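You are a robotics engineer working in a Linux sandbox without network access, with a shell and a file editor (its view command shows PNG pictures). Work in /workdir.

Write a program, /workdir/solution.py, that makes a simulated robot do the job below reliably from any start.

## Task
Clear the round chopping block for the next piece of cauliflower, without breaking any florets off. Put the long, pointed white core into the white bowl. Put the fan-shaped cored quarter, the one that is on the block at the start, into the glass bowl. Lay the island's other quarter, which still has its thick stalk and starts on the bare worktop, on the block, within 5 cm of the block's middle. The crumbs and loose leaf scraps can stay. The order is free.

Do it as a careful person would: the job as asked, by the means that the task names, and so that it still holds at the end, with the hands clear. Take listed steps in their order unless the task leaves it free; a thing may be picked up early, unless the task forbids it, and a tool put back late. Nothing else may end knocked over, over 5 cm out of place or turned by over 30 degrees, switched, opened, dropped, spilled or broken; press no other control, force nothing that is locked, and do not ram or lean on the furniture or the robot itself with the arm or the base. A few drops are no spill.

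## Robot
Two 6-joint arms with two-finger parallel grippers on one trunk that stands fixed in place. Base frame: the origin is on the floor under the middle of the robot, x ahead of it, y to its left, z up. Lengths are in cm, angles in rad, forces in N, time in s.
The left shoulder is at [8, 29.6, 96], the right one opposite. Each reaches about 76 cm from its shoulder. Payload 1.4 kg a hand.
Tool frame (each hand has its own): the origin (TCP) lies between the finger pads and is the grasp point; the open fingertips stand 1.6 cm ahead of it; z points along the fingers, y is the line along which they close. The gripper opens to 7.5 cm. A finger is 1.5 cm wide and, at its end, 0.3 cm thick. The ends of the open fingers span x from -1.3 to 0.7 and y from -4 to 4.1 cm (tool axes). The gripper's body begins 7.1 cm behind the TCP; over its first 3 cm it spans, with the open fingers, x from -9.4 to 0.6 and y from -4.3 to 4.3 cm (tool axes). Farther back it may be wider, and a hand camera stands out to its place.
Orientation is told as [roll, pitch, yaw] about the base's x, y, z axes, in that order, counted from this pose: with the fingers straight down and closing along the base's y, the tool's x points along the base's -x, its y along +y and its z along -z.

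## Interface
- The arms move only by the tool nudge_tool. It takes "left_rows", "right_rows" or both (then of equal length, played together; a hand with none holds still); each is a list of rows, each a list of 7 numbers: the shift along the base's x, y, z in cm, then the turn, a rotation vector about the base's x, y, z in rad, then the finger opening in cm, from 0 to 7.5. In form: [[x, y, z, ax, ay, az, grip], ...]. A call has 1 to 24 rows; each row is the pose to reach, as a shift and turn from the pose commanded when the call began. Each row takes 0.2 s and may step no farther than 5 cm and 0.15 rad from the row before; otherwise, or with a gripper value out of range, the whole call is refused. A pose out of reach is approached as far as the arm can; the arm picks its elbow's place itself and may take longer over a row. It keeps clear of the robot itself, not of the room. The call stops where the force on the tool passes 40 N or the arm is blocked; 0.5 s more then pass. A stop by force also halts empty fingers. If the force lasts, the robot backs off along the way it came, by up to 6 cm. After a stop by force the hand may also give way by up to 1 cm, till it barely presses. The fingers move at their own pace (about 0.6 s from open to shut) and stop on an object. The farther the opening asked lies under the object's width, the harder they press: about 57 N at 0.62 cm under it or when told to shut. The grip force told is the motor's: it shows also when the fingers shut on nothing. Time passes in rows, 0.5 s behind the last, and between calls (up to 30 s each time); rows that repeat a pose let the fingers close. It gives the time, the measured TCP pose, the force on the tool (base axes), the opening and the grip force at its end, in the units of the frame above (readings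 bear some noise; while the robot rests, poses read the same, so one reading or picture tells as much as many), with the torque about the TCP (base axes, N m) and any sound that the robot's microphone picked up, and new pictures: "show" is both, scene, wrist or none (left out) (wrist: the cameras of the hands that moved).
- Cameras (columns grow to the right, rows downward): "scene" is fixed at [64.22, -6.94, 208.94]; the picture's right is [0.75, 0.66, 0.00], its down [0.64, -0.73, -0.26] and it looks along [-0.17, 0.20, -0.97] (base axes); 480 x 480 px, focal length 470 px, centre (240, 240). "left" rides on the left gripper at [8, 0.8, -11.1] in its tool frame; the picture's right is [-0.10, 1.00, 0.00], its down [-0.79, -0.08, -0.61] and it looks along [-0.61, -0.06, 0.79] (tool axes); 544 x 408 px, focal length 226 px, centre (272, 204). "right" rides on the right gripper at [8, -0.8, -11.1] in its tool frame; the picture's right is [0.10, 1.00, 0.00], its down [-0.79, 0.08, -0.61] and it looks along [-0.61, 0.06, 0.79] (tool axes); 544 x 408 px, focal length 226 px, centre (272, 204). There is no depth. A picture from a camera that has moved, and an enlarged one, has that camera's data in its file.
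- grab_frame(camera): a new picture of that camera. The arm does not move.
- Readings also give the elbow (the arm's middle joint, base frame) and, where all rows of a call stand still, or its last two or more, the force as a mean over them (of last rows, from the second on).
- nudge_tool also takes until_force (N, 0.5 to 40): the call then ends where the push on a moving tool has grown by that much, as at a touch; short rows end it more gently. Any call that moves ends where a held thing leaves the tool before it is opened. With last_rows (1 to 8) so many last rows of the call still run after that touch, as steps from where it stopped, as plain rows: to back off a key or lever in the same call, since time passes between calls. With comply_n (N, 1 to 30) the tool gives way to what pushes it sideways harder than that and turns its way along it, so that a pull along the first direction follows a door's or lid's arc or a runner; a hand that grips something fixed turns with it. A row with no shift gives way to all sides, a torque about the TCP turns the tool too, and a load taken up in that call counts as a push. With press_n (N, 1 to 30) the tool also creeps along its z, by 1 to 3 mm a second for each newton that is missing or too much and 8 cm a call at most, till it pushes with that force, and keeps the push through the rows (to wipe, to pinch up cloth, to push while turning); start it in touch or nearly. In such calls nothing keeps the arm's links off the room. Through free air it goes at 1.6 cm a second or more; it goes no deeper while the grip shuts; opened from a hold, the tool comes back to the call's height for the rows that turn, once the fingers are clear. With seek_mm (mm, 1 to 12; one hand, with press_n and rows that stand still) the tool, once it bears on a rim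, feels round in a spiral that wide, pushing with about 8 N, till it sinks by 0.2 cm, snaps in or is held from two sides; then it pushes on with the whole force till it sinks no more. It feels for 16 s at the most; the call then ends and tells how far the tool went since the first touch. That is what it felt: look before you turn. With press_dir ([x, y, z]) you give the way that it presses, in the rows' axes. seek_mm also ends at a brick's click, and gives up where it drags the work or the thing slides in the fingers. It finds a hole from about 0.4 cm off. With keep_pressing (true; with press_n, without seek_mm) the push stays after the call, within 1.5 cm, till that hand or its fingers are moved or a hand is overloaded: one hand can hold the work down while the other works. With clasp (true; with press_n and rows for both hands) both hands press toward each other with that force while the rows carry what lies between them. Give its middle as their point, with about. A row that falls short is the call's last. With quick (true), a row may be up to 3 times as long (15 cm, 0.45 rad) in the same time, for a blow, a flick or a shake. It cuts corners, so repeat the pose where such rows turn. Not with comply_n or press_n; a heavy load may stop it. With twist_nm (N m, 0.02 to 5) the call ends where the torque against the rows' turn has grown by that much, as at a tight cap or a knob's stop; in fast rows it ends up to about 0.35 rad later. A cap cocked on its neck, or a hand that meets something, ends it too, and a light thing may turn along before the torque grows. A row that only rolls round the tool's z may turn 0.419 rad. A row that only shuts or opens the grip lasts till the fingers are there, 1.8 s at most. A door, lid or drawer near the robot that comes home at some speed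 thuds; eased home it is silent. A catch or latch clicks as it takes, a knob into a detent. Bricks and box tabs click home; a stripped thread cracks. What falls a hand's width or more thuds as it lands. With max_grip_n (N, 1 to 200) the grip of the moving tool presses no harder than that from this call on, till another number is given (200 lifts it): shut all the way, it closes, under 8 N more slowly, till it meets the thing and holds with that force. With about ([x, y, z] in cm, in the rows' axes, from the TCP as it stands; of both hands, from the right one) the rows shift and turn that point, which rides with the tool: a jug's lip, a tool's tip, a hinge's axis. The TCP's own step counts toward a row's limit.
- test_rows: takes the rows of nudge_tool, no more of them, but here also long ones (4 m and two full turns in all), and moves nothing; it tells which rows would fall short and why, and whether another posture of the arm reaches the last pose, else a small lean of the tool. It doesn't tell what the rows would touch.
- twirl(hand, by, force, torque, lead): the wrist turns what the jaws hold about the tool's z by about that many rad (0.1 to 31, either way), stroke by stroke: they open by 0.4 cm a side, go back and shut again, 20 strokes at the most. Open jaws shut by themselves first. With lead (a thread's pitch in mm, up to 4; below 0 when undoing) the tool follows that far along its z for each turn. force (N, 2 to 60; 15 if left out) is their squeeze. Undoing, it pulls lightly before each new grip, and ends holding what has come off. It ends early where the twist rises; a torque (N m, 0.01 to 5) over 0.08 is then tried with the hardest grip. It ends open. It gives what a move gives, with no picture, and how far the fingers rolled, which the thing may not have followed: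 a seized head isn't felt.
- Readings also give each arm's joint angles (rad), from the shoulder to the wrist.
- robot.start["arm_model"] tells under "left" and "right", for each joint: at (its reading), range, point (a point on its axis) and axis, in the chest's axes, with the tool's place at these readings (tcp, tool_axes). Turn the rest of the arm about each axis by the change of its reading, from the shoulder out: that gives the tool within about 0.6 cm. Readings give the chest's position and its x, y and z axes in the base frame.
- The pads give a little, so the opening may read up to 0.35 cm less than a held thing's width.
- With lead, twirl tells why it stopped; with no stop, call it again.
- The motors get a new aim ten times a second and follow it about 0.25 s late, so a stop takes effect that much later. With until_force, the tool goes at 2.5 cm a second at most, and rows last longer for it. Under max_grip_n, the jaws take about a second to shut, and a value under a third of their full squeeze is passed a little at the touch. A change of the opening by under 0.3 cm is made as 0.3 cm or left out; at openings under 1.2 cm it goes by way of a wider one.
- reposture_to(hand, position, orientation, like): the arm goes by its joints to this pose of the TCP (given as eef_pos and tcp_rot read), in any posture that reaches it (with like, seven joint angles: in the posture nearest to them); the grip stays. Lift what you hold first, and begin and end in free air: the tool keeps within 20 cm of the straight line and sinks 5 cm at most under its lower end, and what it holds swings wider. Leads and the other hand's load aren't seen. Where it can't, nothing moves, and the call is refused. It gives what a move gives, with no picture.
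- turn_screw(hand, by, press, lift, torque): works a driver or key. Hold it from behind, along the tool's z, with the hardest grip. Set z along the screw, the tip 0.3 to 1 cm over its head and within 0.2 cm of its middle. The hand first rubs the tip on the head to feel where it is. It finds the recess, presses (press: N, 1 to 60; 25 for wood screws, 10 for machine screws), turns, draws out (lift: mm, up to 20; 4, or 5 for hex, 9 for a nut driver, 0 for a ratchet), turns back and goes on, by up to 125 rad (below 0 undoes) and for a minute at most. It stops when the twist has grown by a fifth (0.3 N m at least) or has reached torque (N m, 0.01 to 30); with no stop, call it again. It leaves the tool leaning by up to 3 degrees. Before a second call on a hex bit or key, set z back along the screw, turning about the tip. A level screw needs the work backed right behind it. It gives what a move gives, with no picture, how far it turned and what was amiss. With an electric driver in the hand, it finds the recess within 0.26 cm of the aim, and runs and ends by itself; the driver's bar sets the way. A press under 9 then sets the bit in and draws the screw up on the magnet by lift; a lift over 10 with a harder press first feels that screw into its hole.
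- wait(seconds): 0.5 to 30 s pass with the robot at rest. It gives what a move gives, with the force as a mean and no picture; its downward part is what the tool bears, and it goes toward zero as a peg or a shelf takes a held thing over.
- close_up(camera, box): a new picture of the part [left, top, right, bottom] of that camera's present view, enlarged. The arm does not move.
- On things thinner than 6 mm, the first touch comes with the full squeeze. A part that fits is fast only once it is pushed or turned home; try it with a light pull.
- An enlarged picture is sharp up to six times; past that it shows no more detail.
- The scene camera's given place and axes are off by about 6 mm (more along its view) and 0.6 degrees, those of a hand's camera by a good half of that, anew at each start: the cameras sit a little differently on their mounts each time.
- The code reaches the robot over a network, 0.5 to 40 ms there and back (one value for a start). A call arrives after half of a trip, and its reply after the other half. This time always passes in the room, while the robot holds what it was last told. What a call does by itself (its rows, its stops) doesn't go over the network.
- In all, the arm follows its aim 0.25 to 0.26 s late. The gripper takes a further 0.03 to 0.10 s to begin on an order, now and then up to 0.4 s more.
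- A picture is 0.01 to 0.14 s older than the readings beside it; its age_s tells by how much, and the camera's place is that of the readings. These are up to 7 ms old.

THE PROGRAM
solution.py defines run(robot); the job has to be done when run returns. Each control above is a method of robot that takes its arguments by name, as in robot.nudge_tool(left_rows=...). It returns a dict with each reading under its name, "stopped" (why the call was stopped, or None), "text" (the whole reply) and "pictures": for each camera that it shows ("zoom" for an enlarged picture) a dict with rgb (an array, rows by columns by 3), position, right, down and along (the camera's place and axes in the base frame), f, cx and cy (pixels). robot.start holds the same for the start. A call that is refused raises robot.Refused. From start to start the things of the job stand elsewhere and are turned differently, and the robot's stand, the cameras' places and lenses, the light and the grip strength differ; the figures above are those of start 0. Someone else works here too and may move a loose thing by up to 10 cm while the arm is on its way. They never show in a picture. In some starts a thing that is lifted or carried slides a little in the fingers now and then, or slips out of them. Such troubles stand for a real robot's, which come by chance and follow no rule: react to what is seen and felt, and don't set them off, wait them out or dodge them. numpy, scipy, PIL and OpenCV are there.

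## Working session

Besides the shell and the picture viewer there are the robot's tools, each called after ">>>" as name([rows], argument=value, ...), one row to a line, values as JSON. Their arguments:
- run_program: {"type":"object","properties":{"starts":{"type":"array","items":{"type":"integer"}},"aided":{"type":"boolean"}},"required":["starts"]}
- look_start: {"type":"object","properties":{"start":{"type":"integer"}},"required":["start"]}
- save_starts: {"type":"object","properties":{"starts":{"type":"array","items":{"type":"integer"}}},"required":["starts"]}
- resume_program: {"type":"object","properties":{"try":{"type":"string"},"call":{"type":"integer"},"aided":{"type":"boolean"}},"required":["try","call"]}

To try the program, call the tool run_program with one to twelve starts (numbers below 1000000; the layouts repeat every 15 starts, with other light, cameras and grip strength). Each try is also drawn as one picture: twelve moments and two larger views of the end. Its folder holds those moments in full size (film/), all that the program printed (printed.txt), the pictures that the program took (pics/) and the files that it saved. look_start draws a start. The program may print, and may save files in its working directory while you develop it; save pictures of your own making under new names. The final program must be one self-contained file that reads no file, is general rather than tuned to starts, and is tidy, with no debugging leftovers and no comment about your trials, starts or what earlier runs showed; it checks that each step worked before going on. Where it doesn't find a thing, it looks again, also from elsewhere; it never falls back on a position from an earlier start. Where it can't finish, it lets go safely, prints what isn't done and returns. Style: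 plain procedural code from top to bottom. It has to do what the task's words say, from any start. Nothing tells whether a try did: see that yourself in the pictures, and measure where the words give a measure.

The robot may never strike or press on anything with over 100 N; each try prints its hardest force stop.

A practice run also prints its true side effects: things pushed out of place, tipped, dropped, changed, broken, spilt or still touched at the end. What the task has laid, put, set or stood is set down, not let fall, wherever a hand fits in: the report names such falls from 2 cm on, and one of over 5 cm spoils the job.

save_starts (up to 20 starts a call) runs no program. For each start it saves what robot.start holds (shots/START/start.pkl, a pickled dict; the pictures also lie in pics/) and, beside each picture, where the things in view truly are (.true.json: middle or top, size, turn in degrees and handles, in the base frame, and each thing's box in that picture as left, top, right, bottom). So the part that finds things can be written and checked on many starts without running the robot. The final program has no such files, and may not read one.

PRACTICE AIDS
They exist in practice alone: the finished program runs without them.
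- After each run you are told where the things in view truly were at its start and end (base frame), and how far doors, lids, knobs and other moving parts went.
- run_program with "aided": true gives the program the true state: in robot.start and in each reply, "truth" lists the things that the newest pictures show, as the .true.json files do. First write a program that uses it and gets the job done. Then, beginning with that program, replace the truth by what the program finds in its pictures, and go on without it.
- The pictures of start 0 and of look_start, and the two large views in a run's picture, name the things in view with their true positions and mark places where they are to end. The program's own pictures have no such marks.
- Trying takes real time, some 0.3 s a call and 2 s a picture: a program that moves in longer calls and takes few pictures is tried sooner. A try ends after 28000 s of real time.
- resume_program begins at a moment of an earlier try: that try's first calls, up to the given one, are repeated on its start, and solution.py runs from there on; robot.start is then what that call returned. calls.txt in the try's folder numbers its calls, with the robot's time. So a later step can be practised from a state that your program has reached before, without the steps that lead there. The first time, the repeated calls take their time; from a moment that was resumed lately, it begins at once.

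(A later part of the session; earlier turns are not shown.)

>>> run_program(starts=[233,234,235,236,237,238,239])

```text
start 233: the program ran to its end; ended at 212 s after 157 calls; force stops 0; side effects: none; picture: runs/042_start233/film.png
truly, at the start (base frame, cm): cauliflower core middle [56.2, 44.8, 102.0], turned 90.0 degrees; white bowl middle [70.0, 8.0, 95.9], turned 90.0 degrees; cored cauliflower quarter middle [55.4, 26.8, 105.4], turned 90.0 degrees; glass bowl middle [43.7, -7.5, 96.1], turned 121.0 degrees; cauliflower quarter middle [40.0, 18.9, 98.4], turned -90.0 degrees; chopping block top [60.0, 40.0, 99.2], turned 90.0 degrees; small leaf scrap middle [49.2, 37.6, 99.5], turned 90.0 degrees; cauliflower floret middle [39.6, 24.4, 95.1], turned -90.0 degrees; green leaf scrap middle [48.8, 32.9, 99.7], turned 90.0 degrees; cauliflower floret middle [37.3, 21.0, 94.0], turned -90.0 degrees; cauliflower floret middle [42.3, 21.4, 93.9], turned -90.0 degrees; cauliflower floret middle [37.2, 17.4, 94.4], turned -90.0 degrees; cauliflower floret middle [52.5, 28.6, 104.6], turned 90.0 degrees; cauliflower floret middle [37.8, 16.0, 96.5], turned -90.0 degrees; cauliflower floret middle [42.8, 17.6, 94.2], turned -90.0 degrees; cauliflower floret middle [53.5, 27.0, 102.0], turned 90.0 degrees
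truly, at the end (base frame, cm): cauliflower core middle [68.1, 8.0, 93.2], turned 102.0 degrees; white bowl middle [70.0, 8.0, 95.9], turned 90.0 degrees; cored cauliflower quarter middle [42.8, -7.0, 98.3], turned 29.0 degrees; glass bowl middle [43.7, -7.5, 96.1], turned 121.0 degrees; cauliflower quarter middle [60.6, 40.1, 106.2], turned -100.0 degrees; chopping block top [60.0, 40.0, 99.2], turned 90.0 degrees; small leaf scrap middle [49.2, 37.6, 99.5], turned 90.0 degrees; green leaf scrap middle [48.8, 32.9, 99.7], turned 90.0 degrees; cauliflower crumb middle [56.2, 51.4, 99.3], turned 90.0 degrees; cauliflower floret middle [57.9, 37.6, 104.3], turned -100.0 degrees; cauliflower floret middle [57.6, 39.0, 102.2], turned -100.0 degrees; cauliflower floret middle [58.3, 42.6, 101.8], turned -100.0 degrees; pale leaf rib middle [56.8, 34.3, 99.8], turned 90.0 degrees; cauliflower crumb middle [58.4, 37.1, 99.4], turned 90.0 degrees; cauliflower floret middle [61.1, 45.5, 102.9], turned -100.0 degrees; cauliflower floret middle [39.6, -11.7, 99.0], turned 29.0 degrees
truly, parts that move: west island top drawer slides from 0 (shut) to 420 (open) mm: 0 at the start, 0 to 0 on the way, 0 at the end

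start 234: the program ran to its end; ended at 204 s after 146 calls; force stops 0; side effects: none; picture: runs/042_start234/film.png
truly, at the start (base frame, cm): cauliflower core middle [56.2, 44.8, 102.0], turned 90.0 degrees; white bowl middle [70.0, 8.0, 95.9], turned 90.0 degrees; cored cauliflower quarter middle [55.4, 26.8, 105.4], turned 90.0 degrees; glass bowl middle [46.0, -7.2, 96.1], turned -83.0 degrees; cauliflower quarter middle [40.0, 18.9, 98.4], turned -90.0 degrees; chopping block top [60.0, 40.0, 99.2], turned 90.0 degrees; small leaf scrap middle [49.2, 37.6, 99.5], turned 90.0 degrees; cauliflower floret middle [39.6, 24.4, 95.1], turned -90.0 degrees; green leaf scrap middle [48.8, 32.9, 99.7], turned 90.0 degrees; cauliflower floret middle [37.3, 21.0, 94.0], turned -90.0 degrees; cauliflower floret middle [42.3, 21.4, 93.9], turned -90.0 degrees; cauliflower floret middle [37.2, 17.4, 94.4], turned -90.0 degrees; cauliflower floret middle [52.5, 28.6, 104.6], turned 90.0 degrees; cauliflower floret middle [37.8, 16.0, 96.5], turned -90.0 degrees; cauliflower floret middle [42.8, 17.6, 94.2], turned -90.0 degrees; cauliflower floret middle [53.5, 27.0, 102.0], turned 90.0 degrees
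truly, at the end (base frame, cm): cauliflower core middle [68.9, 6.8, 94.8], turned 17.0 degrees; white bowl middle [70.0, 8.0, 95.9], turned 90.0 degrees; cored cauliflower quarter middle [45.7, -5.9, 98.2], turned 5.0 degrees; glass bowl middle [46.0, -7.1, 96.1], turned -84.0 degrees; cauliflower quarter middle [60.3, 40.2, 106.2], turned -115.0 degrees; small leaf scrap middle [49.2, 37.6, 99.5], turned 90.0 degrees; green leaf scrap middle [48.8, 32.9, 99.7], turned 90.0 degrees; cauliflower floret middle [57.0, 38.5, 104.3], turned -115.0 degrees; cauliflower floret middle [57.1, 40.0, 102.2], turned -115.0 degrees; cauliflower crumb middle [56.2, 51.4, 99.3], turned 90.0 degrees; cauliflower floret middle [58.7, 43.3, 101.8], turned -115.0 degrees; pale leaf rib middle [56.8, 34.3, 99.8], turned 90.0 degrees; cauliflower crumb middle [58.4, 37.1, 99.4], turned 90.0 degrees; cauliflower floret middle [61.6, 36.8, 104.2], turned -115.0 degrees; cauliflower leaf middle [61.2, 35.7, 104.5], turned -115.0 degrees; cauliflower floret middle [62.1, 45.3, 102.9], turned -115.0 degrees
truly, parts that move: west island top drawer slides from 0 (shut) to 420 (open) mm: 0 at the start, 0 to 0 on the way, 0 at the end

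start 235: the program ran to its end; ended at 200 s after 144 calls; force stops 0; side effects: none; picture: runs/042_start235/film.png
truly, at the start (base frame, cm): cauliflower core middle [56.2, 44.8, 102.0], turned 90.0 degrees; white bowl middle [70.0, 8.0, 95.9], turned 90.0 degrees; cored cauliflower quarter middle [55.4, 26.8, 105.4], turned 90.0 degrees; glass bowl middle [44.2, -1.8, 96.1], turned 57.0 degrees; cauliflower quarter middle [40.0, 18.9, 98.4], turned -90.0 degrees; chopping block top [60.0, 40.0, 99.2], turned 90.0 degrees; small leaf scrap middle [49.2, 37.6, 99.5], turned 90.0 degrees; cauliflower floret middle [39.6, 24.4, 95.1], turned -90.0 degrees; green leaf scrap middle [48.8, 32.9, 99.7], turned 90.0 degrees; cauliflower floret middle [37.3, 21.0, 94.0], turned -90.0 degrees; cauliflower floret middle [42.3, 21.4, 93.9], turned -90.0 degrees; cauliflower floret middle [37.2, 17.4, 94.4], turned -90.0 degrees; cauliflower floret middle [52.5, 28.6, 104.6], turned 90.0 degrees; cauliflower floret middle [37.8, 16.0, 96.5], turned -90.0 degrees; cauliflower floret middle [42.8, 17.6, 94.2], turned -90.0 degrees; cauliflower floret middle [53.5, 27.0, 102.0], turned 90.0 degrees
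truly, at the end (base frame, cm): cauliflower core middle [70.0, 8.2, 95.7], turned 91.0 degrees; white bowl middle [70.0, 8.0, 95.9], turned 90.0 degrees; cored cauliflower quarter middle [43.2, -0.5, 98.2], turned 31.0 degrees; glass bowl middle [44.2, -1.8, 96.1], turned 57.0 degrees; cauliflower quarter middle [59.9, 40.4, 106.3], turned -61.0 degrees; chopping block top [60.0, 40.0, 99.2], turned 90.0 degrees; small leaf scrap middle [49.2, 37.6, 99.5], turned 90.0 degrees; green leaf scrap middle [48.8, 32.9, 99.7], turned 90.0 degrees; cauliflower floret middle [57.0, 44.9, 102.7], turned -61.0 degrees; cauliflower floret middle [56.6, 40.8, 101.7], turned -61.0 degrees; cauliflower crumb middle [56.2, 51.4, 99.3], turned 90.0 degrees; cauliflower floret middle [58.3, 37.6, 102.3], turned -61.0 degrees; pale leaf rib middle [56.8, 34.3, 99.8], turned 90.0 degrees; cauliflower floret middle [59.4, 36.8, 104.4], turned -61.0 degrees; cauliflower crumb middle [58.4, 37.1, 99.4], turned 90.0 degrees; cauliflower floret middle [60.9, 43.6, 101.7], turned -61.0 degrees
truly, parts that move: west island top drawer slides from 0 (shut) to 420 (open) mm: 0 at the start, 0 to 0 on the way, 0 at the end

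start 236: the program ran to its end; ended at 217 s after 151 calls; force stops 0; side effects: none; picture: runs/042_start236/film.png
truly, at the start (base frame, cm): cauliflower core middle [61.2, 49.8, 102.0], turned 90.0 degrees; white bowl middle [75.0, 13.0, 95.9], turned 90.0 degrees; cored cauliflower quarter middle [60.4, 31.8, 105.4], turned 90.0 degrees; glass bowl middle [48.4, -4.8, 96.1], turned 93.0 degrees; cauliflower quarter middle [45.0, 23.9, 98.4], turned -90.0 degrees; chopping block top [65.0, 45.0, 99.2], turned 90.0 degrees; cauliflower floret middle [44.6, 29.4, 95.1], turned -90.0 degrees; cauliflower floret middle [42.3, 26.0, 94.0], turned -90.0 degrees; cauliflower floret middle [42.2, 22.4, 94.4], turned -90.0 degrees; cauliflower floret middle [47.3, 26.4, 93.9], turned -90.0 degrees; cauliflower floret middle [42.8, 21.0, 96.5], turned -90.0 degrees; cauliflower floret middle [47.8, 22.6, 94.2], turned -90.0 degrees; cauliflower floret middle [47.6, 21.4, 96.4], turned -90.0 degrees; cauliflower leaf middle [47.7, 20.2, 96.7], turned -90.0 degrees; green leaf scrap middle [53.8, 37.9, 99.7], turned 90.0 degrees; small leaf scrap middle [54.2, 42.6, 99.5], turned 90.0 degrees
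truly, at the end (base frame, cm): cauliflower core middle [73.0, 13.3, 93.3], turned 5.0 degrees; white bowl middle [75.0, 13.1, 95.9], turned 92.0 degrees; cored cauliflower quarter middle [47.7, -4.0, 98.3], turned 13.0 degrees; glass bowl middle [48.5, -4.9, 96.1], turned 93.0 degrees; cauliflower quarter middle [65.4, 46.2, 106.2], turned -117.0 degrees; small leaf scrap middle [54.2, 42.6, 99.5], turned 90.0 degrees; green leaf scrap middle [53.8, 37.9, 99.7], turned 90.0 degrees; cauliflower floret middle [62.2, 44.6, 104.1], turned -117.0 degrees; cauliflower floret middle [62.4, 46.1, 102.1], turned -117.0 degrees; cauliflower floret middle [43.4, -7.8, 99.0], turned 13.0 degrees; pale leaf rib middle [61.8, 39.3, 99.8], turned 90.0 degrees; cauliflower crumb middle [61.2, 56.4, 99.3], turned 90.0 degrees; cauliflower crumb middle [63.4, 42.1, 99.4], turned 90.0 degrees
truly, parts that move: west island top drawer slides from 0 (shut) to 420 (open) mm: 0 at the start, 0 to 0 on the way, 0 at the end

start 237: the program ran to its end; ended at 195 s after 138 calls; force stops 0; side effects: none; picture: runs/042_start237/film.png
truly, at the start (base frame, cm): cauliflower core middle [56.2, 44.8, 102.0], turned 90.0 degrees; white bowl middle [70.0, 8.0, 95.9], turned 90.0 degrees; cored cauliflower quarter middle [55.4, 26.8, 105.4], turned 90.0 degrees; glass bowl middle [44.4, -5.7, 96.1], turned -15.0 degrees; cauliflower quarter middle [40.0, 18.9, 98.4], turned -90.0 degrees; chopping block top [60.0, 40.0, 99.2], turned 90.0 degrees; small leaf scrap middle [49.2, 37.6, 99.5], turned 90.0 degrees; cauliflower floret middle [39.6, 24.4, 95.1], turned -90.0 degrees; green leaf scrap middle [48.8, 32.9, 99.7], turned 90.0 degrees; cauliflower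 floret middle [37.3, 21.0, 94.0], turned -90.0 degrees; cauliflower floret middle [42.3, 21.4, 93.9], turned -90.0 degrees; cauliflower floret middle [37.2, 17.4, 94.4], turned -90.0 degrees; cauliflower floret middle [52.5, 28.6, 104.6], turned 90.0 degrees; cauliflower floret middle [37.8, 16.0, 96.5], turned -90.0 degrees; cauliflower floret middle [42.8, 17.6, 94.2], turned -90.0 degrees; cauliflower floret middle [53.5, 27.0, 102.0], turned 90.0 degrees
truly, at the end (base frame, cm): cauliflower core middle [70.1, 8.0, 95.6], turned 91.0 degrees; white bowl middle [70.0, 8.0, 95.9], turned 90.0 degrees; cored cauliflower quarter middle [43.5, -4.6, 98.2], turned 25.0 degrees; glass bowl middle [44.4, -5.7, 96.1], turned -16.0 degrees; cauliflower quarter middle [60.5, 40.1, 106.2], turned -108.0 degrees; small leaf scrap middle [49.2, 37.6, 99.5], turned 90.0 degrees; green leaf scrap middle [48.8, 32.9, 99.7], turned 90.0 degrees; cauliflower floret middle [57.6, 38.1, 104.1], turned -108.0 degrees; cauliflower crumb middle [56.2, 51.4, 99.3], turned 90.0 degrees; cauliflower floret middle [57.6, 39.6, 102.1], turned -108.0 degrees; cauliflower floret middle [58.8, 43.0, 101.7], turned -108.0 degrees; pale leaf rib middle [56.8, 34.3, 99.8], turned 90.0 degrees; cauliflower floret middle [61.9, 45.4, 103.1], turned -108.0 degrees; cauliflower floret middle [62.3, 36.9, 104.2], turned -108.0 degrees; cauliflower leaf middle [62.0, 35.7, 104.5], turned -108.0 degrees; cauliflower floret middle [40.0, -9.1, 98.5], turned 25.0 degrees
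truly, parts that move: west island top drawer slides from 0 (shut) to 420 (open) mm: 0 at the start, 0 to 0 on the way, 0 at the end

start 238: the program ran to its end; ended at 204 s after 143 calls; force stops 0; side effects: none; picture: runs/042_start238/film.png
truly, at the start (base frame, cm): cauliflower core middle [56.2, 44.8, 102.0], turned 90.0 degrees; white bowl middle [70.0, 8.0, 95.9], turned 90.0 degrees; cored cauliflower quarter middle [55.4, 26.8, 105.4], turned 90.0 degrees; glass bowl middle [42.7, -9.6, 96.1], turned 80.0 degrees; cauliflower quarter middle [40.0, 18.9, 98.4], turned -90.0 degrees; chopping block top [60.0, 40.0, 99.2], turned 90.0 degrees; small leaf scrap middle [49.2, 37.6, 99.5], turned 90.0 degrees; cauliflower floret middle [39.6, 24.4, 95.1], turned -90.0 degrees; green leaf scrap middle [48.8, 32.9, 99.7], turned 90.0 degrees; cauliflower floret middle [37.3, 21.0, 94.0], turned -90.0 degrees; cauliflower floret middle [42.3, 21.4, 93.9], turned -90.0 degrees; cauliflower floret middle [37.2, 17.4, 94.4], turned -90.0 degrees; cauliflower floret middle [52.5, 28.6, 104.6], turned 90.0 degrees; cauliflower floret middle [37.8, 16.0, 96.5], turned -90.0 degrees; cauliflower floret middle [42.8, 17.6, 94.2], turned -90.0 degrees; cauliflower floret middle [53.5, 27.0, 102.0], turned 90.0 degrees
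truly, at the end (base frame, cm): cauliflower core middle [68.8, 6.9, 94.7], turned 14.0 degrees; white bowl middle [70.0, 8.0, 95.9], turned 90.0 degrees; cored cauliflower quarter middle [42.2, -8.6, 98.2], turned 18.0 degrees; glass bowl middle [42.7, -9.6, 96.1], turned 80.0 degrees; cauliflower quarter middle [60.0, 40.1, 106.2], turned -116.0 degrees; small leaf scrap middle [49.2, 37.6, 99.5], turned 90.0 degrees; green leaf scrap middle [48.8, 32.9, 99.7], turned 90.0 degrees; cauliflower floret middle [56.7, 38.5, 104.3], turned -116.0 degrees; cauliflower floret middle [56.8, 40.0, 102.2], turned -116.0 degrees; cauliflower crumb middle [56.2, 51.4, 99.3], turned 90.0 degrees; cauliflower floret middle [58.5, 43.2, 101.8], turned -116.0 degrees; pale leaf rib middle [56.8, 34.3, 99.8], turned 90.0 degrees; cauliflower crumb middle [58.4, 37.1, 99.4], turned 90.0 degrees; cauliflower floret middle [38.2, -12.7, 98.3], turned 18.0 degrees; cauliflower floret middle [61.3, 36.7, 104.2], turned -116.0 degrees; cauliflower leaf middle [60.8, 35.5, 104.5], turned -116.0 degrees
truly, parts that move: west island top drawer slides from 0 (shut) to 420 (open) mm: 0 at the start, 0 to 0 on the way, 0 at the end

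start 239: the program ran to its end; ended at 302 s after 196 calls; force stops 0; side effects: none; picture: runs/042_start239/film.png
truly, at the start (base frame, cm): cauliflower core middle [56.2, 14.8, 102.0], turned 90.0 degrees; white bowl middle [70.0, -22.0, 95.9], turned 90.0 degrees; cored cauliflower quarter middle [55.4, -3.2, 105.4], turned 90.0 degrees; glass bowl middle [45.0, -33.2, 96.1], turned 158.0 degrees; cauliflower quarter middle [40.0, -11.1, 98.4], turned -90.0 degrees; chopping block top [60.0, 10.0, 99.2], turned 90.0 degrees; cauliflower floret middle [37.8, -14.0, 96.5], turned -90.0 degrees; cauliflower leaf middle [42.7, -14.8, 96.7], turned -90.0 degrees; cauliflower floret middle [37.2, -12.6, 94.4], turned -90.0 degrees; cauliflower floret middle [42.6, -13.6, 96.4], turned -90.0 degrees; cauliflower floret middle [42.8, -12.4, 94.2], turned -90.0 degrees; cauliflower floret middle [37.3, -9.0, 94.0], turned -90.0 degrees; east island top drawer middle [55.2, 35.0, 76.2], slid to 0.0 (shut 0.0, open 42.0); cauliflower floret middle [42.3, -8.6, 93.9], turned -90.0 degrees; sheet pan middle [66.4, 42.8, 92.6], turned 72.0 degrees
truly, at the end (base frame, cm): cauliflower core middle [68.7, -22.7, 93.1], turned 112.0 degrees; white bowl middle [69.8, -22.1, 95.9], turned 90.0 degrees; cored cauliflower quarter middle [43.5, -32.5, 98.2], turned 62.0 degrees; glass bowl middle [45.0, -33.2, 96.1], turned 158.0 degrees; cauliflower quarter middle [61.3, 9.9, 106.2], turned -71.0 degrees; chopping block top [60.0, 10.0, 99.2], turned 90.0 degrees; cauliflower floret middle [43.4, -38.2, 98.3], turned 62.0 degrees; cauliflower floret middle [41.2, -35.8, 96.0], turned 62.0 degrees; cauliflower floret middle [41.7, -29.7, 97.1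], turned 62.0 degrees; cauliflower floret middle [41.6, -32.0, 94.8], turned 62.0 degrees; cauliflower floret middle [45.7, -37.1, 95.9], turned 62.0 degrees; cauliflower floret middle [47.2, -33.5, 94.7], turned 62.0 degrees; cauliflower floret middle [46.5, -30.8, 95.4], turned 62.0 degrees; cauliflower crumb middle [56.2, 21.4, 99.3], turned 90.0 degrees
truly, parts that move: east island top drawer slides from 0 (shut) to 420 (open) mm: 0 at the start, 0 to 0 on the way, 0 at the end
```

```bash
cd /workdir && for d in runs/042*; do echo "== $d"; cat $d/printed.txt; done; ls runs/041_start228 runs/041_start228/film; cut -c1-110 runs/041_start228/calls.txt | awk 'NR%1==0' | head -270 | cut -c1-70 | awk '{printf "%s | ", $0} NR%3==0 {print ""}' | head -100
```

```text
== runs/042_start233
== runs/042_start234
== runs/042_start235
== runs/042_start236
== runs/042_start237
== runs/042_start238
== runs/042_start239
runs/041_start228:
calls.txt
film
film.png
pics
printed.txt
solution.py

runs/041_start228/film:
00_0s.png
01_17s.png
02_56s.png
03_73s.png
04_99s.png
05_124s.png
06_166s.png
07_193s.png
08_239s.png
09_282s.png
10_340s.png
11_344s.png
1 3.3 s nudge_tool | 2 7.3 s nudge_tool | 3 7.3 s grab_frame | 
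4 7.5 s close_up | 5 7.8 s close_up | 6 8.1 s close_up | 
7 17.2 s nudge_tool | 8 17.2 s grab_frame | 9 17.3 s close_up | 
10 17.6 s grab_frame | 11 22.6 s nudge_tool | 12 23.6 s nudge_tool | 
13 24.6 s nudge_tool | 14 24.6 s grab_frame | 15 26.6 s nudge_tool | 
16 27.5 s nudge_tool | 17 28.7 s nudge_tool | 18 28.7 s grab_frame | 
19 29.9 s nudge_tool | 20 29.9 s grab_frame | 21 31.5 s nudge_tool | 
22 31.5 s grab_frame | 23 32.9 s nudge_tool | 24 34.0 s nudge_tool | 
25 35.0 s nudge_tool | 26 35.0 s grab_frame | 27 36.0 s nudge_tool | 
28 36.9 s nudge_tool | 29 37.8 s nudge_tool | 30 37.8 s grab_frame | 
31 43.8 s nudge_tool | 32 45.7 s nudge_tool | 33 47.0 s nudge_tool | 
34 48.2 s nudge_tool | 35 48.2 s grab_frame | 36 51.0 s nudge_tool | 
37 55.0 s nudge_tool | 38 56.1 s nudge_tool | 39 56.1 s grab_frame | 
40 56.3 s grab_frame | 41 58.9 s nudge_tool | 42 59.9 s nudge_tool | 
43 61.0 s nudge_tool | 44 62.1 s nudge_tool | 45 63.2 s nudge_tool | 
46 64.3 s nudge_tool | 47 65.4 s nudge_tool | 48 66.5 s nudge_tool | 
49 68.4 s nudge_tool | 50 69.5 s nudge_tool | 51 71.6 s nudge_tool | 
52 73.4 s nudge_tool | 53 75.5 s nudge_tool | 54 80.3 s nudge_tool | 
55 81.4 s nudge_tool | 56 81.4 s grab_frame | 57 81.6 s close_up | 
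58 81.8 s close_up | 59 88.3 s nudge_tool | 60 88.3 s grab_frame | 
61 88.4 s close_up | 62 88.6 s grab_frame | 63 91.8 s nudge_tool | 
64 91.8 s grab_frame | 65 93.6 s nudge_tool | 66 93.6 s grab_frame | 
67 95.2 s nudge_tool | 68 96.3 s nudge_tool | 69 97.2 s nudge_tool | 
70 97.2 s grab_frame | 71 99.0 s nudge_tool | 72 100.1 s nudge_tool | 
73 101.3 s nudge_tool | 74 101.3 s grab_frame | 75 102.4 s nudge_tool | 
76 103.5 s nudge_tool | 77 104.7 s nudge_tool | 78 105.8 s nudge_tool | 
79 106.9 s nudge_tool | 80 109.0 s nudge_tool | 81 110.9 s nudge_tool | 
82 112.5 s nudge_tool | 83 113.6 s nudge_tool | 84 116.8 s nudge_tool | 
85 122.1 s nudge_tool | 86 123.2 s nudge_tool | 87 124.1 s nudge_tool | 
88 124.1 s grab_frame | 89 126.8 s nudge_tool | 90 127.9 s nudge_tool | 
91 128.8 s nudge_tool | 92 129.9 s nudge_tool | 93 131.0 s nudge_tool | 
94 132.1 s nudge_tool | 95 133.2 s nudge_tool | 96 134.4 s nudge_tool | 
97 135.5 s nudge_tool | 98 137.1 s nudge_tool | 99 138.2 s nudge_tool | 
100 139.5 s nudge_tool | 101 141.7 s nudge_tool | 102 144.0 s nudge_tool | 
103 145.7 s nudge_tool | 104 146.7 s nudge_tool | 105 152.0 s nudge_tool | 
106 152.0 s grab_frame | 107 152.2 s close_up | 108 156.1 s nudge_tool | 
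109 157.0 s nudge_tool | 110 157.0 s grab_frame | 111 157.1 s close_up | 
112 157.4 s grab_frame | 113 160.6 s nudge_tool | 114 161.5 s nudge_tool | 
115 161.5 s grab_frame | 116 163.4 s nudge_tool | 117 163.4 s grab_frame | 
118 164.9 s nudge_tool | 119 165.8 s nudge_tool | 120 166.7 s nudge_tool | 
121 166.7 s grab_frame | 122 168.4 s nudge_tool | 123 168.4 s grab_frame | 
124 171.8 s nudge_tool | 125 173.3 s nudge_tool | 126 175.2 s nudge_tool | 
127 176.3 s nudge_tool | 128 178.2 s nudge_tool | 129 179.4 s nudge_tool | 
130 182.9 s nudge_tool | 131 182.9 s grab_frame | 132 183.1 s close_up | 
133 186.9 s nudge_tool | 134 189.4 s nudge_tool | 135 190.3 s nudge_tool | 
136 193.2 s nudge_tool | 137 193.2 s grab_frame | 138 193.4 s close_up | 
139 197.1 s nudge_tool | 140 199.6 s nudge_tool | 141 200.5 s nudge_tool | 
142 203.7 s nudge_tool | 143 203.7 s grab_frame | 144 203.8 s close_up | 
145 207.4 s nudge_tool | 146 209.7 s nudge_tool | 147 210.6 s nudge_tool | 
148 213.7 s nudge_tool | 149 213.7 s grab_frame | 150 213.9 s close_up | 
151 217.5 s nudge_tool | 152 219.9 s nudge_tool | 153 219.9 s grab_frame | 
154 225.1 s nudge_tool | 155 225.1 s grab_frame | 156 227.0 s nudge_tool | 
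157 227.0 s grab_frame | 158 228.2 s nudge_tool | 159 228.2 s grab_frame | 
160 229.5 s nudge_tool | 161 229.5 s grab_frame | 162 230.8 s nudge_tool | 
163 230.8 s grab_frame | 164 232.1 s nudge_tool | 165 232.1 s grab_frame | 
166 235.7 s nudge_tool | 167 238.6 s nudge_tool | 168 238.6 s grab_frame | 
169 238.8 s close_up | 170 242.5 s nudge_tool | 171 242.5 s grab_frame | 
172 242.7 s close_up | 173 242.9 s grab_frame | 174 245.7 s nudge_tool | 
175 245.7 s grab_frame | 176 247.7 s nudge_tool | 177 248.6 s nudge_tool | 
178 249.5 s nudge_tool | 179 249.5 s grab_frame | 180 251.1 s nudge_tool | 
181 251.1 s grab_frame | 182 252.5 s nudge_tool | 183 252.5 s grab_frame | 
184 256.1 s nudge_tool | 185 257.6 s nudge_tool | 186 259.5 s nudge_tool | 
187 261.5 s nudge_tool | 188 262.4 s nudge_tool | 189 265.9 s nudge_tool | 
190 266.9 s nudge_tool | 191 266.9 s grab_frame | 192 267.1 s close_up | 
193 270.8 s nudge_tool | 194 272.0 s nudge_tool | 195 272.0 s grab_frame | 
196 277.1 s nudge_tool | 197 277.1 s grab_frame | 198 279.2 s nudge_tool | 
199 279.2 s grab_frame | 200 280.4 s nudge_tool | 201 280.4 s grab_frame | 
202 281.7 s nudge_tool | 203 281.7 s grab_frame | 204 282.9 s nudge_tool | 
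205 282.9 s grab_frame | 206 284.1 s nudge_tool | 207 284.1 s grab_frame | 
208 287.8 s nudge_tool | 209 290.5 s nudge_tool | 210 290.5 s grab_frame | 
211 290.7 s close_up | 212 294.7 s nudge_tool | 213 294.7 s grab_frame | 
214 294.9 s close_up | 215 295.1 s grab_frame | 216 297.8 s nudge_tool | 
217 298.9 s nudge_tool | 218 298.9 s grab_frame | 219 300.7 s nudge_tool | 
220 300.7 s grab_frame | 221 302.3 s nudge_tool | 222 302.3 s grab_frame | 
223 303.7 s nudge_tool | 224 304.6 s nudge_tool | 225 305.5 s nudge_tool | 
226 305.5 s grab_frame | 227 311.5 s nudge_tool | 228 313.4 s nudge_tool | 
229 314.7 s nudge_tool | 230 314.7 s grab_frame | 231 316.9 s nudge_tool | 
232 320.8 s nudge_tool | 233 321.7 s nudge_tool | 234 322.6 s nudge_tool | 
235 322.6 s grab_frame | 236 322.7 s grab_frame | 237 323.9 s nudge_tool | 
238 325.0 s nudge_tool | 239 326.1 s nudge_tool | 240 327.2 s nudge_tool | 
241 328.4 s nudge_tool | 242 329.5 s nudge_tool | 243 330.6 s nudge_tool | 
244 331.7 s nudge_tool | 245 332.8 s nudge_tool | 246 333.9 s nudge_tool | 
247 335.8 s nudge_tool | 248 336.9 s nudge_tool | 249 338.9 s nudge_tool | 
250 340.0 s nudge_tool | 251 343.1 s nudge_tool | 252 344.0 s nudge_tool | 
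253 344.0 s grab_frame | 254 344.2 s close_up | 
```

View /workdir/runs/041_start228/film.png

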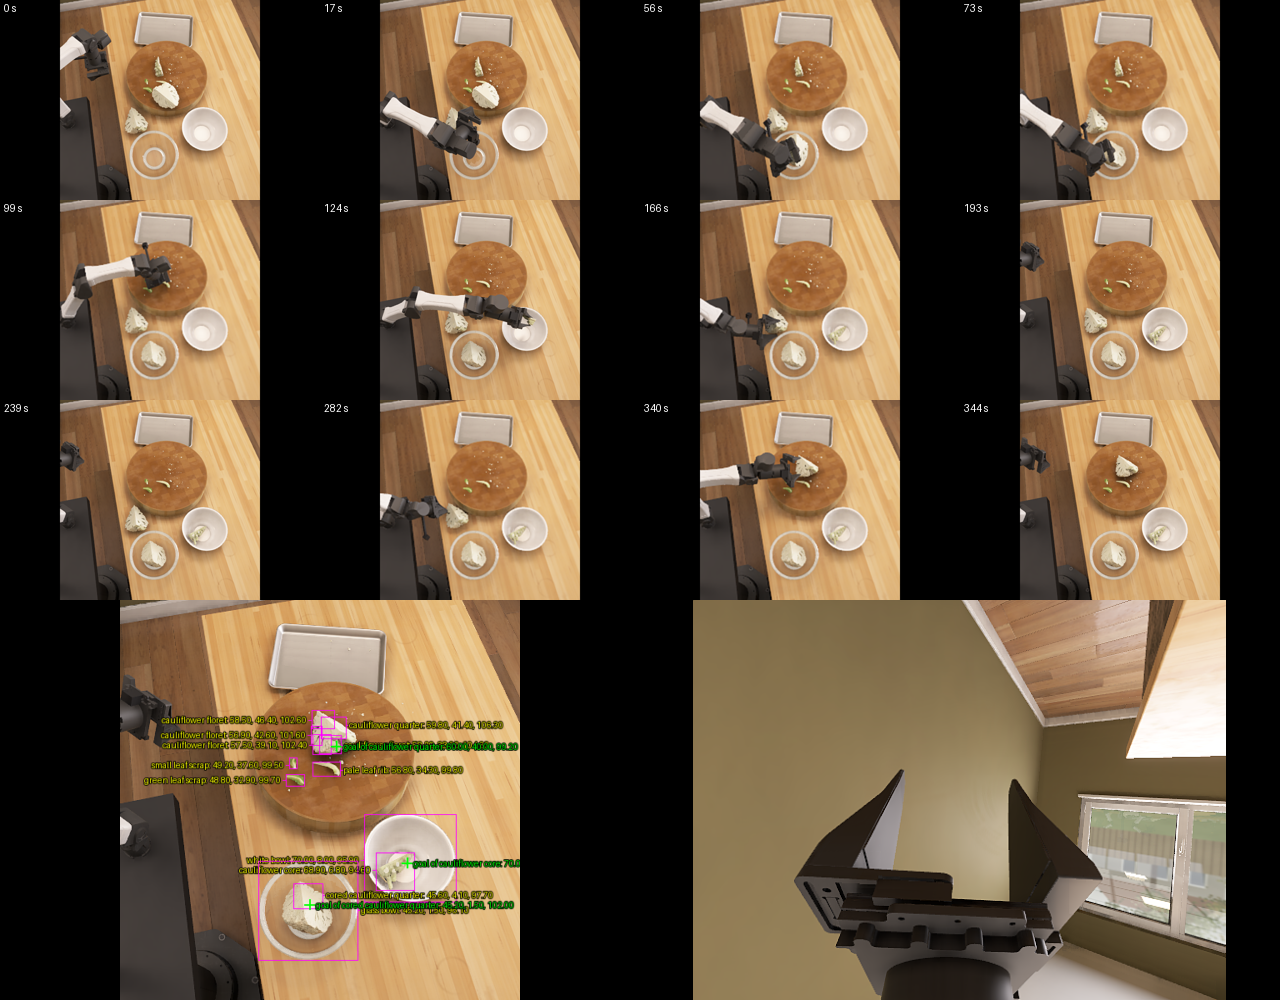

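View /workdir/runs/042_start239/film.png

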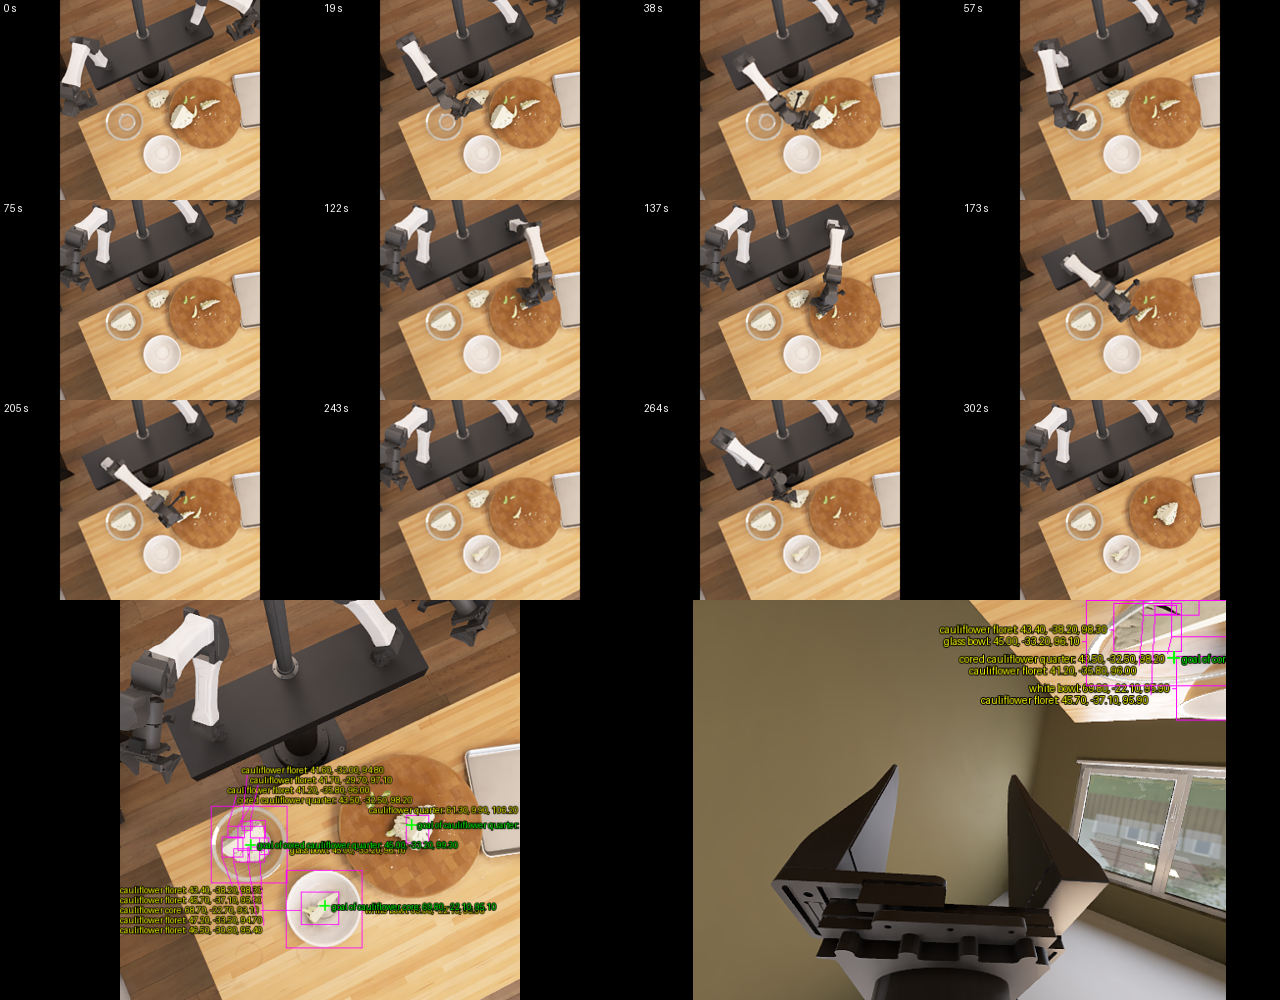

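```bash
cd /workdir && ls runs/041_start228/pics | grep png | tr '\n' ' ' ; echo; cat p5_job.py
```

```text
000_left.png 000_right.png 000_scene.png 004_scene.png 005_zoom.png 006_zoom.png 007_zoom.png 010_scene.png 011_zoom.png 012_left.png 017_left.png 022_left.png 024_left.png 026_left.png 031_left.png 035_left.png 041_left.png 047_left.png 048_scene.png 068_scene.png 069_zoom.png 070_zoom.png 073_scene.png 074_zoom.png 075_left.png 077_left.png 080_left.png 084_left.png 089_left.png 106_scene.png 127_scene.png 128_zoom.png 131_scene.png 132_zoom.png 133_left.png 136_left.png 138_left.png 143_left.png 145_left.png 154_scene.png 155_zoom.png 161_scene.png 162_zoom.png 168_scene.png 169_zoom.png 174_scene.png 175_zoom.png 178_left.png 181_left.png 183_left.png 185_left.png 187_left.png 189_left.png 191_left.png 195_scene.png 196_zoom.png 198_scene.png 199_zoom.png 200_left.png 202_left.png 206_left.png 208_left.png 210_left.png 219_scene.png 220_zoom.png 223_left.png 225_left.png 227_left.png 229_left.png 232_left.png 234_left.png 236_left.png 239_scene.png 240_zoom.png 242_scene.png 243_zoom.png 244_left.png 247_left.png 249_left.png 251_left.png 255_left.png 260_left.png 265_left.png 266_scene.png 284_scene.png 285_zoom.png 


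# ---------------------------------------------------------------- moving

def friction(hand, joints):
    """How far each joint trails its command when it moves; the shoulder does so more under a long arm."""
    shoulder, _, wrist = forward(hand, joints)[1]
    return np.radians([0.18, 0.07 + 0.0145 * np.linalg.norm((wrist - shoulder)[:2]), 0.43, 0.38, 0.38, 0.25])


def send(job, hand, tools, **options):
    """Moves the hand through these tool poses, as they would read. Tells whether nothing stopped it."""
    start = read_pose(job, hand)
    for first in range(0, len(tools), 24):
        part = tools[first:first + 24]
        rows = [step + [job.opening[hand]] for step in step_between(start, part).tolist()]
        try:
            job.reading = job.robot.nudge_tool(**{hand + "_rows": rows}, **options)
        except job.robot.Refused:
            return False
        if job.reading["stopped"]:
            job.lag[hand], job.strain[hand] = np.zeros(3), np.zeros(6)
            return False
        start = part[-1]
    joints = read_joints(job, hand)
    limit = friction(hand, joints)
    job.lag[hand] += (start - read_pose(job, hand))[:3, 3]
    job.strain[hand] = np.clip(job.strain[hand] + inverse(hand, start) - joints, -limit, limit)
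    return True


def follow(job, hand, corners, stride):
    """Moves by the joints from where the arm is through these corners, the stride in cm a row."""
    path, start = [], read_joints(job, hand)
    for corner in corners:
        tools = forward(hand, np.linspace(start, corner, 21))[0]
        steps = step_between(tools[:-1], tools[1:])
        length = 20 * max(np.linalg.norm(steps[:, :3], axis=1).max(), 28 * np.linalg.norm(steps[:, 3:], axis=1).max())
        path += list(np.linspace(start, corner, int(length / stride) + 2)[1:])
        start = corner
    return send(job, hand, forward(hand, np.array(path))[0])


def error_to(job, hand, joints):
    """How far the hand is from where it is at these joints, a degree counting as 0.15 cm."""
    step = step_between(read_pose(job, hand), forward(hand, joints)[0])
    return np.linalg.norm(step * [1, 1, 1, 8.6, 8.6, 8.6])


def settle(job, hand, joints, stride=1.0, tolerance=0.25, tries=3, give=4.0):
    """Goes to these joints, each first wound up against its friction, and makes up for what the
    soft arm falls short, but not by more than the give: then something is in the way."""
    joints = np.r_[joints[:3], np.clip(joints, LOWEST, HIGHEST)[3:]]
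    for _ in range(tries):
        start = read_joints(job, hand)
        way = unit((forward(hand, joints)[0] - read_pose(job, hand))[:3, 3])
        if error_to(job, hand, joints) < tolerance or job.lag[hand] @ way > give:
            break
        lead = np.sign(joints - start) * friction(hand, start) - job.strain[hand]
        lead *= np.minimum(np.abs(joints - start) / 0.003, 1)
        if not follow(job, hand, [start + lead, joints + lead], stride):
            return False
    return True


def travel(job, hand, joints, carried=None):
    """Goes to these joints over whatever is in the way. Tells whether the hand got there."""
    corners = plan_path(job, hand, joints, carried)
    stride = 2.0 if carried else 3.5
    job.lag[hand] = np.zeros(3)
    if not (settle(job, hand, corners[1], stride, 1.0, 2) and follow(job, hand, corners[2:], stride)):
        return False
    return settle(job, hand, joints, 1.0, 0.5, 2) and error_to(job, hand, joints) < 3


def touch_down(job, hand, depth):
    """Lowers the hand until it no longer follows, by the depth at most. Returns how far it then lags."""
    lag, lowest = 0, read_pose(job, hand)[2, 3] - depth
    for _ in range(12):
        here = read_pose(job, hand)
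        if lag > 2.2 or here[2, 3] < lowest or not send(job, hand, pose(np.outer([1, 2, 3], [0, 0, -0.25])) @ here):
            break
        lag = max(lag + 0.75 + read_pose(job, hand)[2, 3] - here[2, 3], 0)
    return lag


def set_opening(job, hand, opening, **options):
    job.opening[hand] = opening
    return send(job, hand, np.array([read_pose(job, hand)] * 3), **options)


def parked(hand):
    """Joints with the hand up and aside, out of the scene camera's view of the island."""
    return np.array([0.7 * SIDES[hand], -0.65, 1.75, 1.1, 0, 0])


def park(job, hand):
    for _ in range(3):
        if error_to(job, hand, parked(hand)) > 3:
            travel(job, hand, parked(hand))


def unfold(job, hand):
    """Takes the hand from its first pose straight up, before anything about the island is known."""
    tool = pose((-3, 0, 0)) @ true_pose(job, hand)
    rises = np.linspace(0, max(114 - tool[2, 3], 0), 5)[1:]
    follow(job, hand, [raised(job, hand, tool, rise) for rise in rises] + [parked(hand)], 3.5)


# ---------------------------------------------------------------- picking up and setting down

def viewpoint(job, hand, tool):
    """Joints for a first look along the way to a grasp, well clear of everything."""
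    for distance, rise in product((11, 8), range(0, 12, 2)):
        joints = raised(job, hand, backed(tool, distance), rise)
        if arm_clearance(job, hand, joints, OPEN) > 1.8:
            break
    return joints


def aim(job, plan):
    """Goes near the piece, sees whether anything was moved meanwhile, and looks at it from close by.
    Returns the plan that then suits, or None if the piece isn't there."""
    hand, name = plan.hand, plan.name
    start_estimate(job, job.doubts[name])
    job.opening[hand] = OPEN
    for _ in range(3):
        aimed_at = job.pieces[name] @ plan.grasp
        if not travel(job, hand, viewpoint(job, hand, aimed_at)):
            return None
        picture = overview(job, "scene")
        find_vessels(job, picture, 12)
        follow_piece(job, picture, name)
        if not look(job, hand, name):
            return None
        plan = plan_transfer(job, name, plan.goal, [hand], plan.grasp, plan.cost + 3)
        if plan is None or grasp_distance(aimed_at, job.pieces[name] @ plan.grasp) < 2:
            return plan
    return None


def reach_in(job, plan):
    """Brings the open fingers around the piece stop by stop, and goes back a stop where they nudge it.
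    At the low core they feel the last of their way down to its support. Tells whether they got there."""
    hand, name = plan.hand, plan.name
    lay, above = job.pieces[name], pose((0, 0, 0.9 * (name == "core")))
    job.opening[hand], job.lag[hand] = OPENINGS[name], np.zeros(3)
    stops, stop, tries = (6, 3.5, 1.7, 0), 0, 0
    for _ in range(16):
        before = job.pieces[name]
        tool = above @ backed(before @ plan.grasp, stops[stop])
        if not (settle(job, hand, joints_for(job, hand, tool), 0.6, 0.15, give=2) and look(job, hand, name)):
            return False
        moved = grasp_distance(lay, job.pieces[name])
        if moved > 3 or moved > 0.6 and np.isinf(pick_costs(job, hand, name, job.pieces[name], plan.grasp[None])[0]):
            return False
        tool = above @ backed(job.pieces[name] @ plan.grasp, stops[stop])
        miss = np.abs(np.linalg.inv(tool) @ true_pose(job, hand))[:3, 3]
        near = (miss < ([0.5, 0.2, 0.5] if stop else 1)).all()
        if stop > 1 and not near and grasp_distance(before, job.pieces[name]) > 0.6:
            stop, tries = stop - 1, 0
        elif not near and tries < 2:
            tries += 1
        elif stop + 1 < len(stops):
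            stop, tries = stop + 1, 0
        else:
            return (miss < 0.8).all() and (name != "core" or touch_down(job, hand, 1.5) > 1)
    return False


def is_holding(job, hand):
    if job.reading["stopped"]:
        set_opening(job, hand, 0)
    return job.reading[hand + "_width"] > 0.6


def pick(job, plan):
    """Grips the piece and lifts it a little. Tells whether it is in the hand."""
    hand, name = plan.hand, plan.name
    if not reach_in(job, plan):
        return False
    job.last_seen[name] = job.pieces[name]
    job.in_hand = np.linalg.inv(true_pose(job, hand)) @ job.pieces[name]
    set_opening(job, hand, 0, max_grip_n=GRIP_FORCE)
    if name == "core":
        job.in_hand = np.linalg.inv(plan.grasp)
    if not plan.width - 2 < job.reading[hand + "_width"] < OPENINGS[name] - 0.05:
        return False
    job.handled.add(name)
    settle(job, hand, raised(job, hand, true_pose(job, hand), 3), 0.6, 0.5)
    return is_holding(job, hand)


def look_at_held(job, hand, name):
    """Sees how a quarter sits in the fingers. The slim core's outline tells too little about that."""
    if name != "core":
        look(job, hand, name, held=True)


def hover(job, plan, goal):
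    """Carries the piece to just above the goal. Returns the tool pose to let go in, or None."""
    hand, name = plan.hand, plan.name
    release, _ = plan_release(job, hand, name, job.in_hand, goal, 4)
    bottom = apply(release @ job.in_hand, job.meshes[name][0])[:, 2].min()
    rise = max(BOWL_HEIGHTS[-1] + 1.5 - bottom, 3) if goal in BOWLS else 3
    return release if travel(job, hand, raised(job, hand, release, rise), name) else None


def lower(job, plan, release):
    """Lowers the piece until the hand no longer follows, eases off what the arm presses, and opens
    the fingers a crack, so that the piece settles between them."""
    hand = plan.hand
    planned = forward(hand, joints_for(job, hand, release))[0]
    settle(job, hand, inverse(hand, pose((0, 0, 2)) @ planned), 1.0, 0.4)
    ease = touch_down(job, hand, read_pose(job, hand)[2, 3] - planned[2, 3] + 2.5) - RESTING_LAG
    if ease > 0:
        send(job, hand, pose(np.outer([1, 2, 3], [0, 0, ease / 3])) @ read_pose(job, hand))
    set_opening(job, hand, min(job.reading[hand + "_width"] + 0.6, OPEN))


def place(job, plan):
    """Carries the piece to its goal and lowers it there; failing that, to where it was picked up."""
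    hand, name = plan.hand, plan.name
    job.places["origin"] = job.pieces.pop(name)[:2, 3]
    look_at_held(job, hand, name)
    stepped_back = False
    for goal in [plan.goal] * 5 + ["origin"] * 2:
        target, before = job.places[goal], job.in_hand
        release = hover(job, plan, goal)
        if not is_holding(job, hand):
            break
        look_at_held(job, hand, name)
        seen = find_vessels(job, overview(job, "scene"), 12)
        unchanged = np.array_equal(job.places[goal], target) and grasp_distance(before, job.in_hand) < 1
        if goal in BOWLS and goal not in seen and not stepped_back:
            stepped_back = True
            hover(job, plan, "origin")
            find_vessels(job, overview(job, "scene"), 12)
        elif release is not None and unchanged:
            lower(job, plan, release)
            break
    job.pieces[name] = job.last_seen[name] = true_pose(job, hand) @ job.in_hand


def let_go(job, plan):
    """Opens the fingers and draws them away."""
    hand, name = plan.hand, plan.name
    tool = true_pose(job, hand)
    set_opening(job, hand, OPENINGS[name])
    for distance in (3, 6):
        settle(job, hand, raised(job, hand, withdrawn(name, tool, distance), 0), 0.6, 0.7, 2)


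def push(job, plan):
    """Pushes with shut fingers, a step at a time, until the piece is seen to have turned enough."""
    hand, name = plan.hand, plan.name
    start_estimate(job, job.doubts[name])
    job.opening[hand] = 0
    if travel(job, hand, viewpoint(job, hand, job.pieces[name] @ plan.grasp)) and look(job, hand, name):
        lay = job.pieces[name]
        line = [joints_for(job, hand, pose(way * plan.way) @ lay @ plan.grasp) for way in [-3, *range(PUSH_LENGTH + 1)]]
        for joints in line:
            if not (settle(job, hand, joints, 0.6, 0.4, 2, give=2) and look(job, hand, name)):
                break
            if step_between(lay, job.pieces[name])[5] / plan.turn > 1:
                break
        job.last_seen[name] = job.pieces[name]
        settle(job, hand, line[0], 0.6, 0.7, 2)


def transfer(job, first):
    """Carries out a plan to pick a piece up and set it down. A grasp that fails is noted."""
    plan = aim(job, first)
    if plan and pick(job, plan):
        place(job, plan)
    else:
        job.failed[first.name].append((plan or first).grasp)
        loosen(job, JOINTS[first.hand], 0.7 * JOINT_SPREAD)
    if plan:
        let_go(job, plan)


# ---------------------------------------------------------------- the job

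def start_job(robot):
    job = SimpleNamespace(robot=robot, reading=robot.start, places={}, pieces={}, last_seen={}, doubts={},
                          handled=set(), stowed=set(), in_hand=None, edge=-np.inf, clutter=None, swings={"origin": 0},
                          state=np.zeros(27))
    job.covariance = np.diag(np.square(np.r_[JOINT_SPREAD, JOINT_SPREAD, [0.25] * 6, 1, 1, 0.3, [0] * 6]))
    job.meshes = {name: piece_mesh(name) for name in GOALS}
    job.failed = {name: [] for name in GOALS}
    job.tables = {name: distance_table(BOWL_RADII, BOWL_HEIGHTS, 7) for name in BOWLS}
    job.tables["block"] = distance_table([0, BLOCK_RADIUS], [BLOCK_TOP, BLOCK_TOP], BLOCK_RADIUS)
    job.opening = {hand: OPEN for hand in SIDES}
    job.lag = {hand: np.zeros(3) for hand in SIDES}
    job.strain = {hand: np.zeros(6) for hand in SIDES}
    job.last_joints = {hand: read_joints(job, hand) for hand in SIDES}
    job.mounts = {hand: np.linalg.inv(read_pose(job, hand)) @ camera_pose(robot.start["pictures"][hand])
                  for hand in SIDES}
    return job


def survey(job):
    """Finds the vessels and the pieces with the scene camera, and what it misses with the hands' cameras."""
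    job.pieces, job.stowed, seen = {}, set(), set()
    for camera, yaw in (("scene", 0), ("scene", 0), ("left", -0.4), ("right", 0.4), ("left", 0.1), ("right", -0.1)):
        if camera in SIDES:
            travel(job, camera, np.array([yaw, -0.25, 1.35, 1.45, 0, 0]))
        picture = overview(job, camera)
        job.edge = find_edge(picture) if job.edge < 0 else job.edge
        seen |= find_vessels(job, picture) if len(seen) < len(VESSELS) else seen
        if len(seen) == len(VESSELS):
            spots, job.clutter = pale_spots(job, picture), clutter(job, picture)
            for name, goal in GOALS.items():
                if camera == "scene" and name in job.handled and goal in BOWLS and is_filled(job, picture, goal, spots):
                    job.stowed.add(name)
                    job.pieces[name] = pose(np.r_[job.places[goal], WORKTOP + 5.5])
                elif name not in job.pieces:
                    find_piece(job, picture, name, spots)
        if camera in SIDES:
            park(job, camera)
        if len(job.pieces) == len(GOALS):
            break


def from_middle(job, name):
    return np.linalg.norm(job.pieces[name][:2, 3] - job.places["block"]) if name in job.pieces else np.inf


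def is_done(job, name):
    return name in job.stowed if GOALS[name] in BOWLS else from_middle(job, name) < 3


def next_plan(job):
    """A plan for the first piece that is not at its goal and can be brought there, or None."""
    cleared = all(from_middle(job, name) > BLOCK_RADIUS for name, goal in GOALS.items() if goal in BOWLS)
    for name in job.pieces:
        if is_done(job, name) or GOALS[name] == "block" and not cleared:
            continue
        plan = plan_transfer(job, name, GOALS[name], list(SIDES))
        if plan is None:
            plan = plan_relay(job, name, 30) or plan_push(job, name, 30)
        elif plan.cost > 5:
            plan = plan_relay(job, name, plan.cost) or plan_push(job, name, plan.cost - plan.release_cost) or plan
        if plan:
            return plan
    return None


def run(robot):
    job = start_job(robot)
    for hand in SIDES:
        calibrate_camera(job, hand, robot.start["pictures"][hand])
        unfold(job, hand)
    survey(job)
    for _ in range(14):
        plan = next_plan(job)
        if plan is None:
            break
        if plan.goal:
            transfer(job, plan)
        else:
            push(job, plan)
        park(job, plan.hand)
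        survey(job)
    for name, goal in GOALS.items():
        if not is_done(job, name):
            print(f"Not done: the {name} was not seen {'in' if goal in BOWLS else 'on the middle of'} the {goal}.")
```

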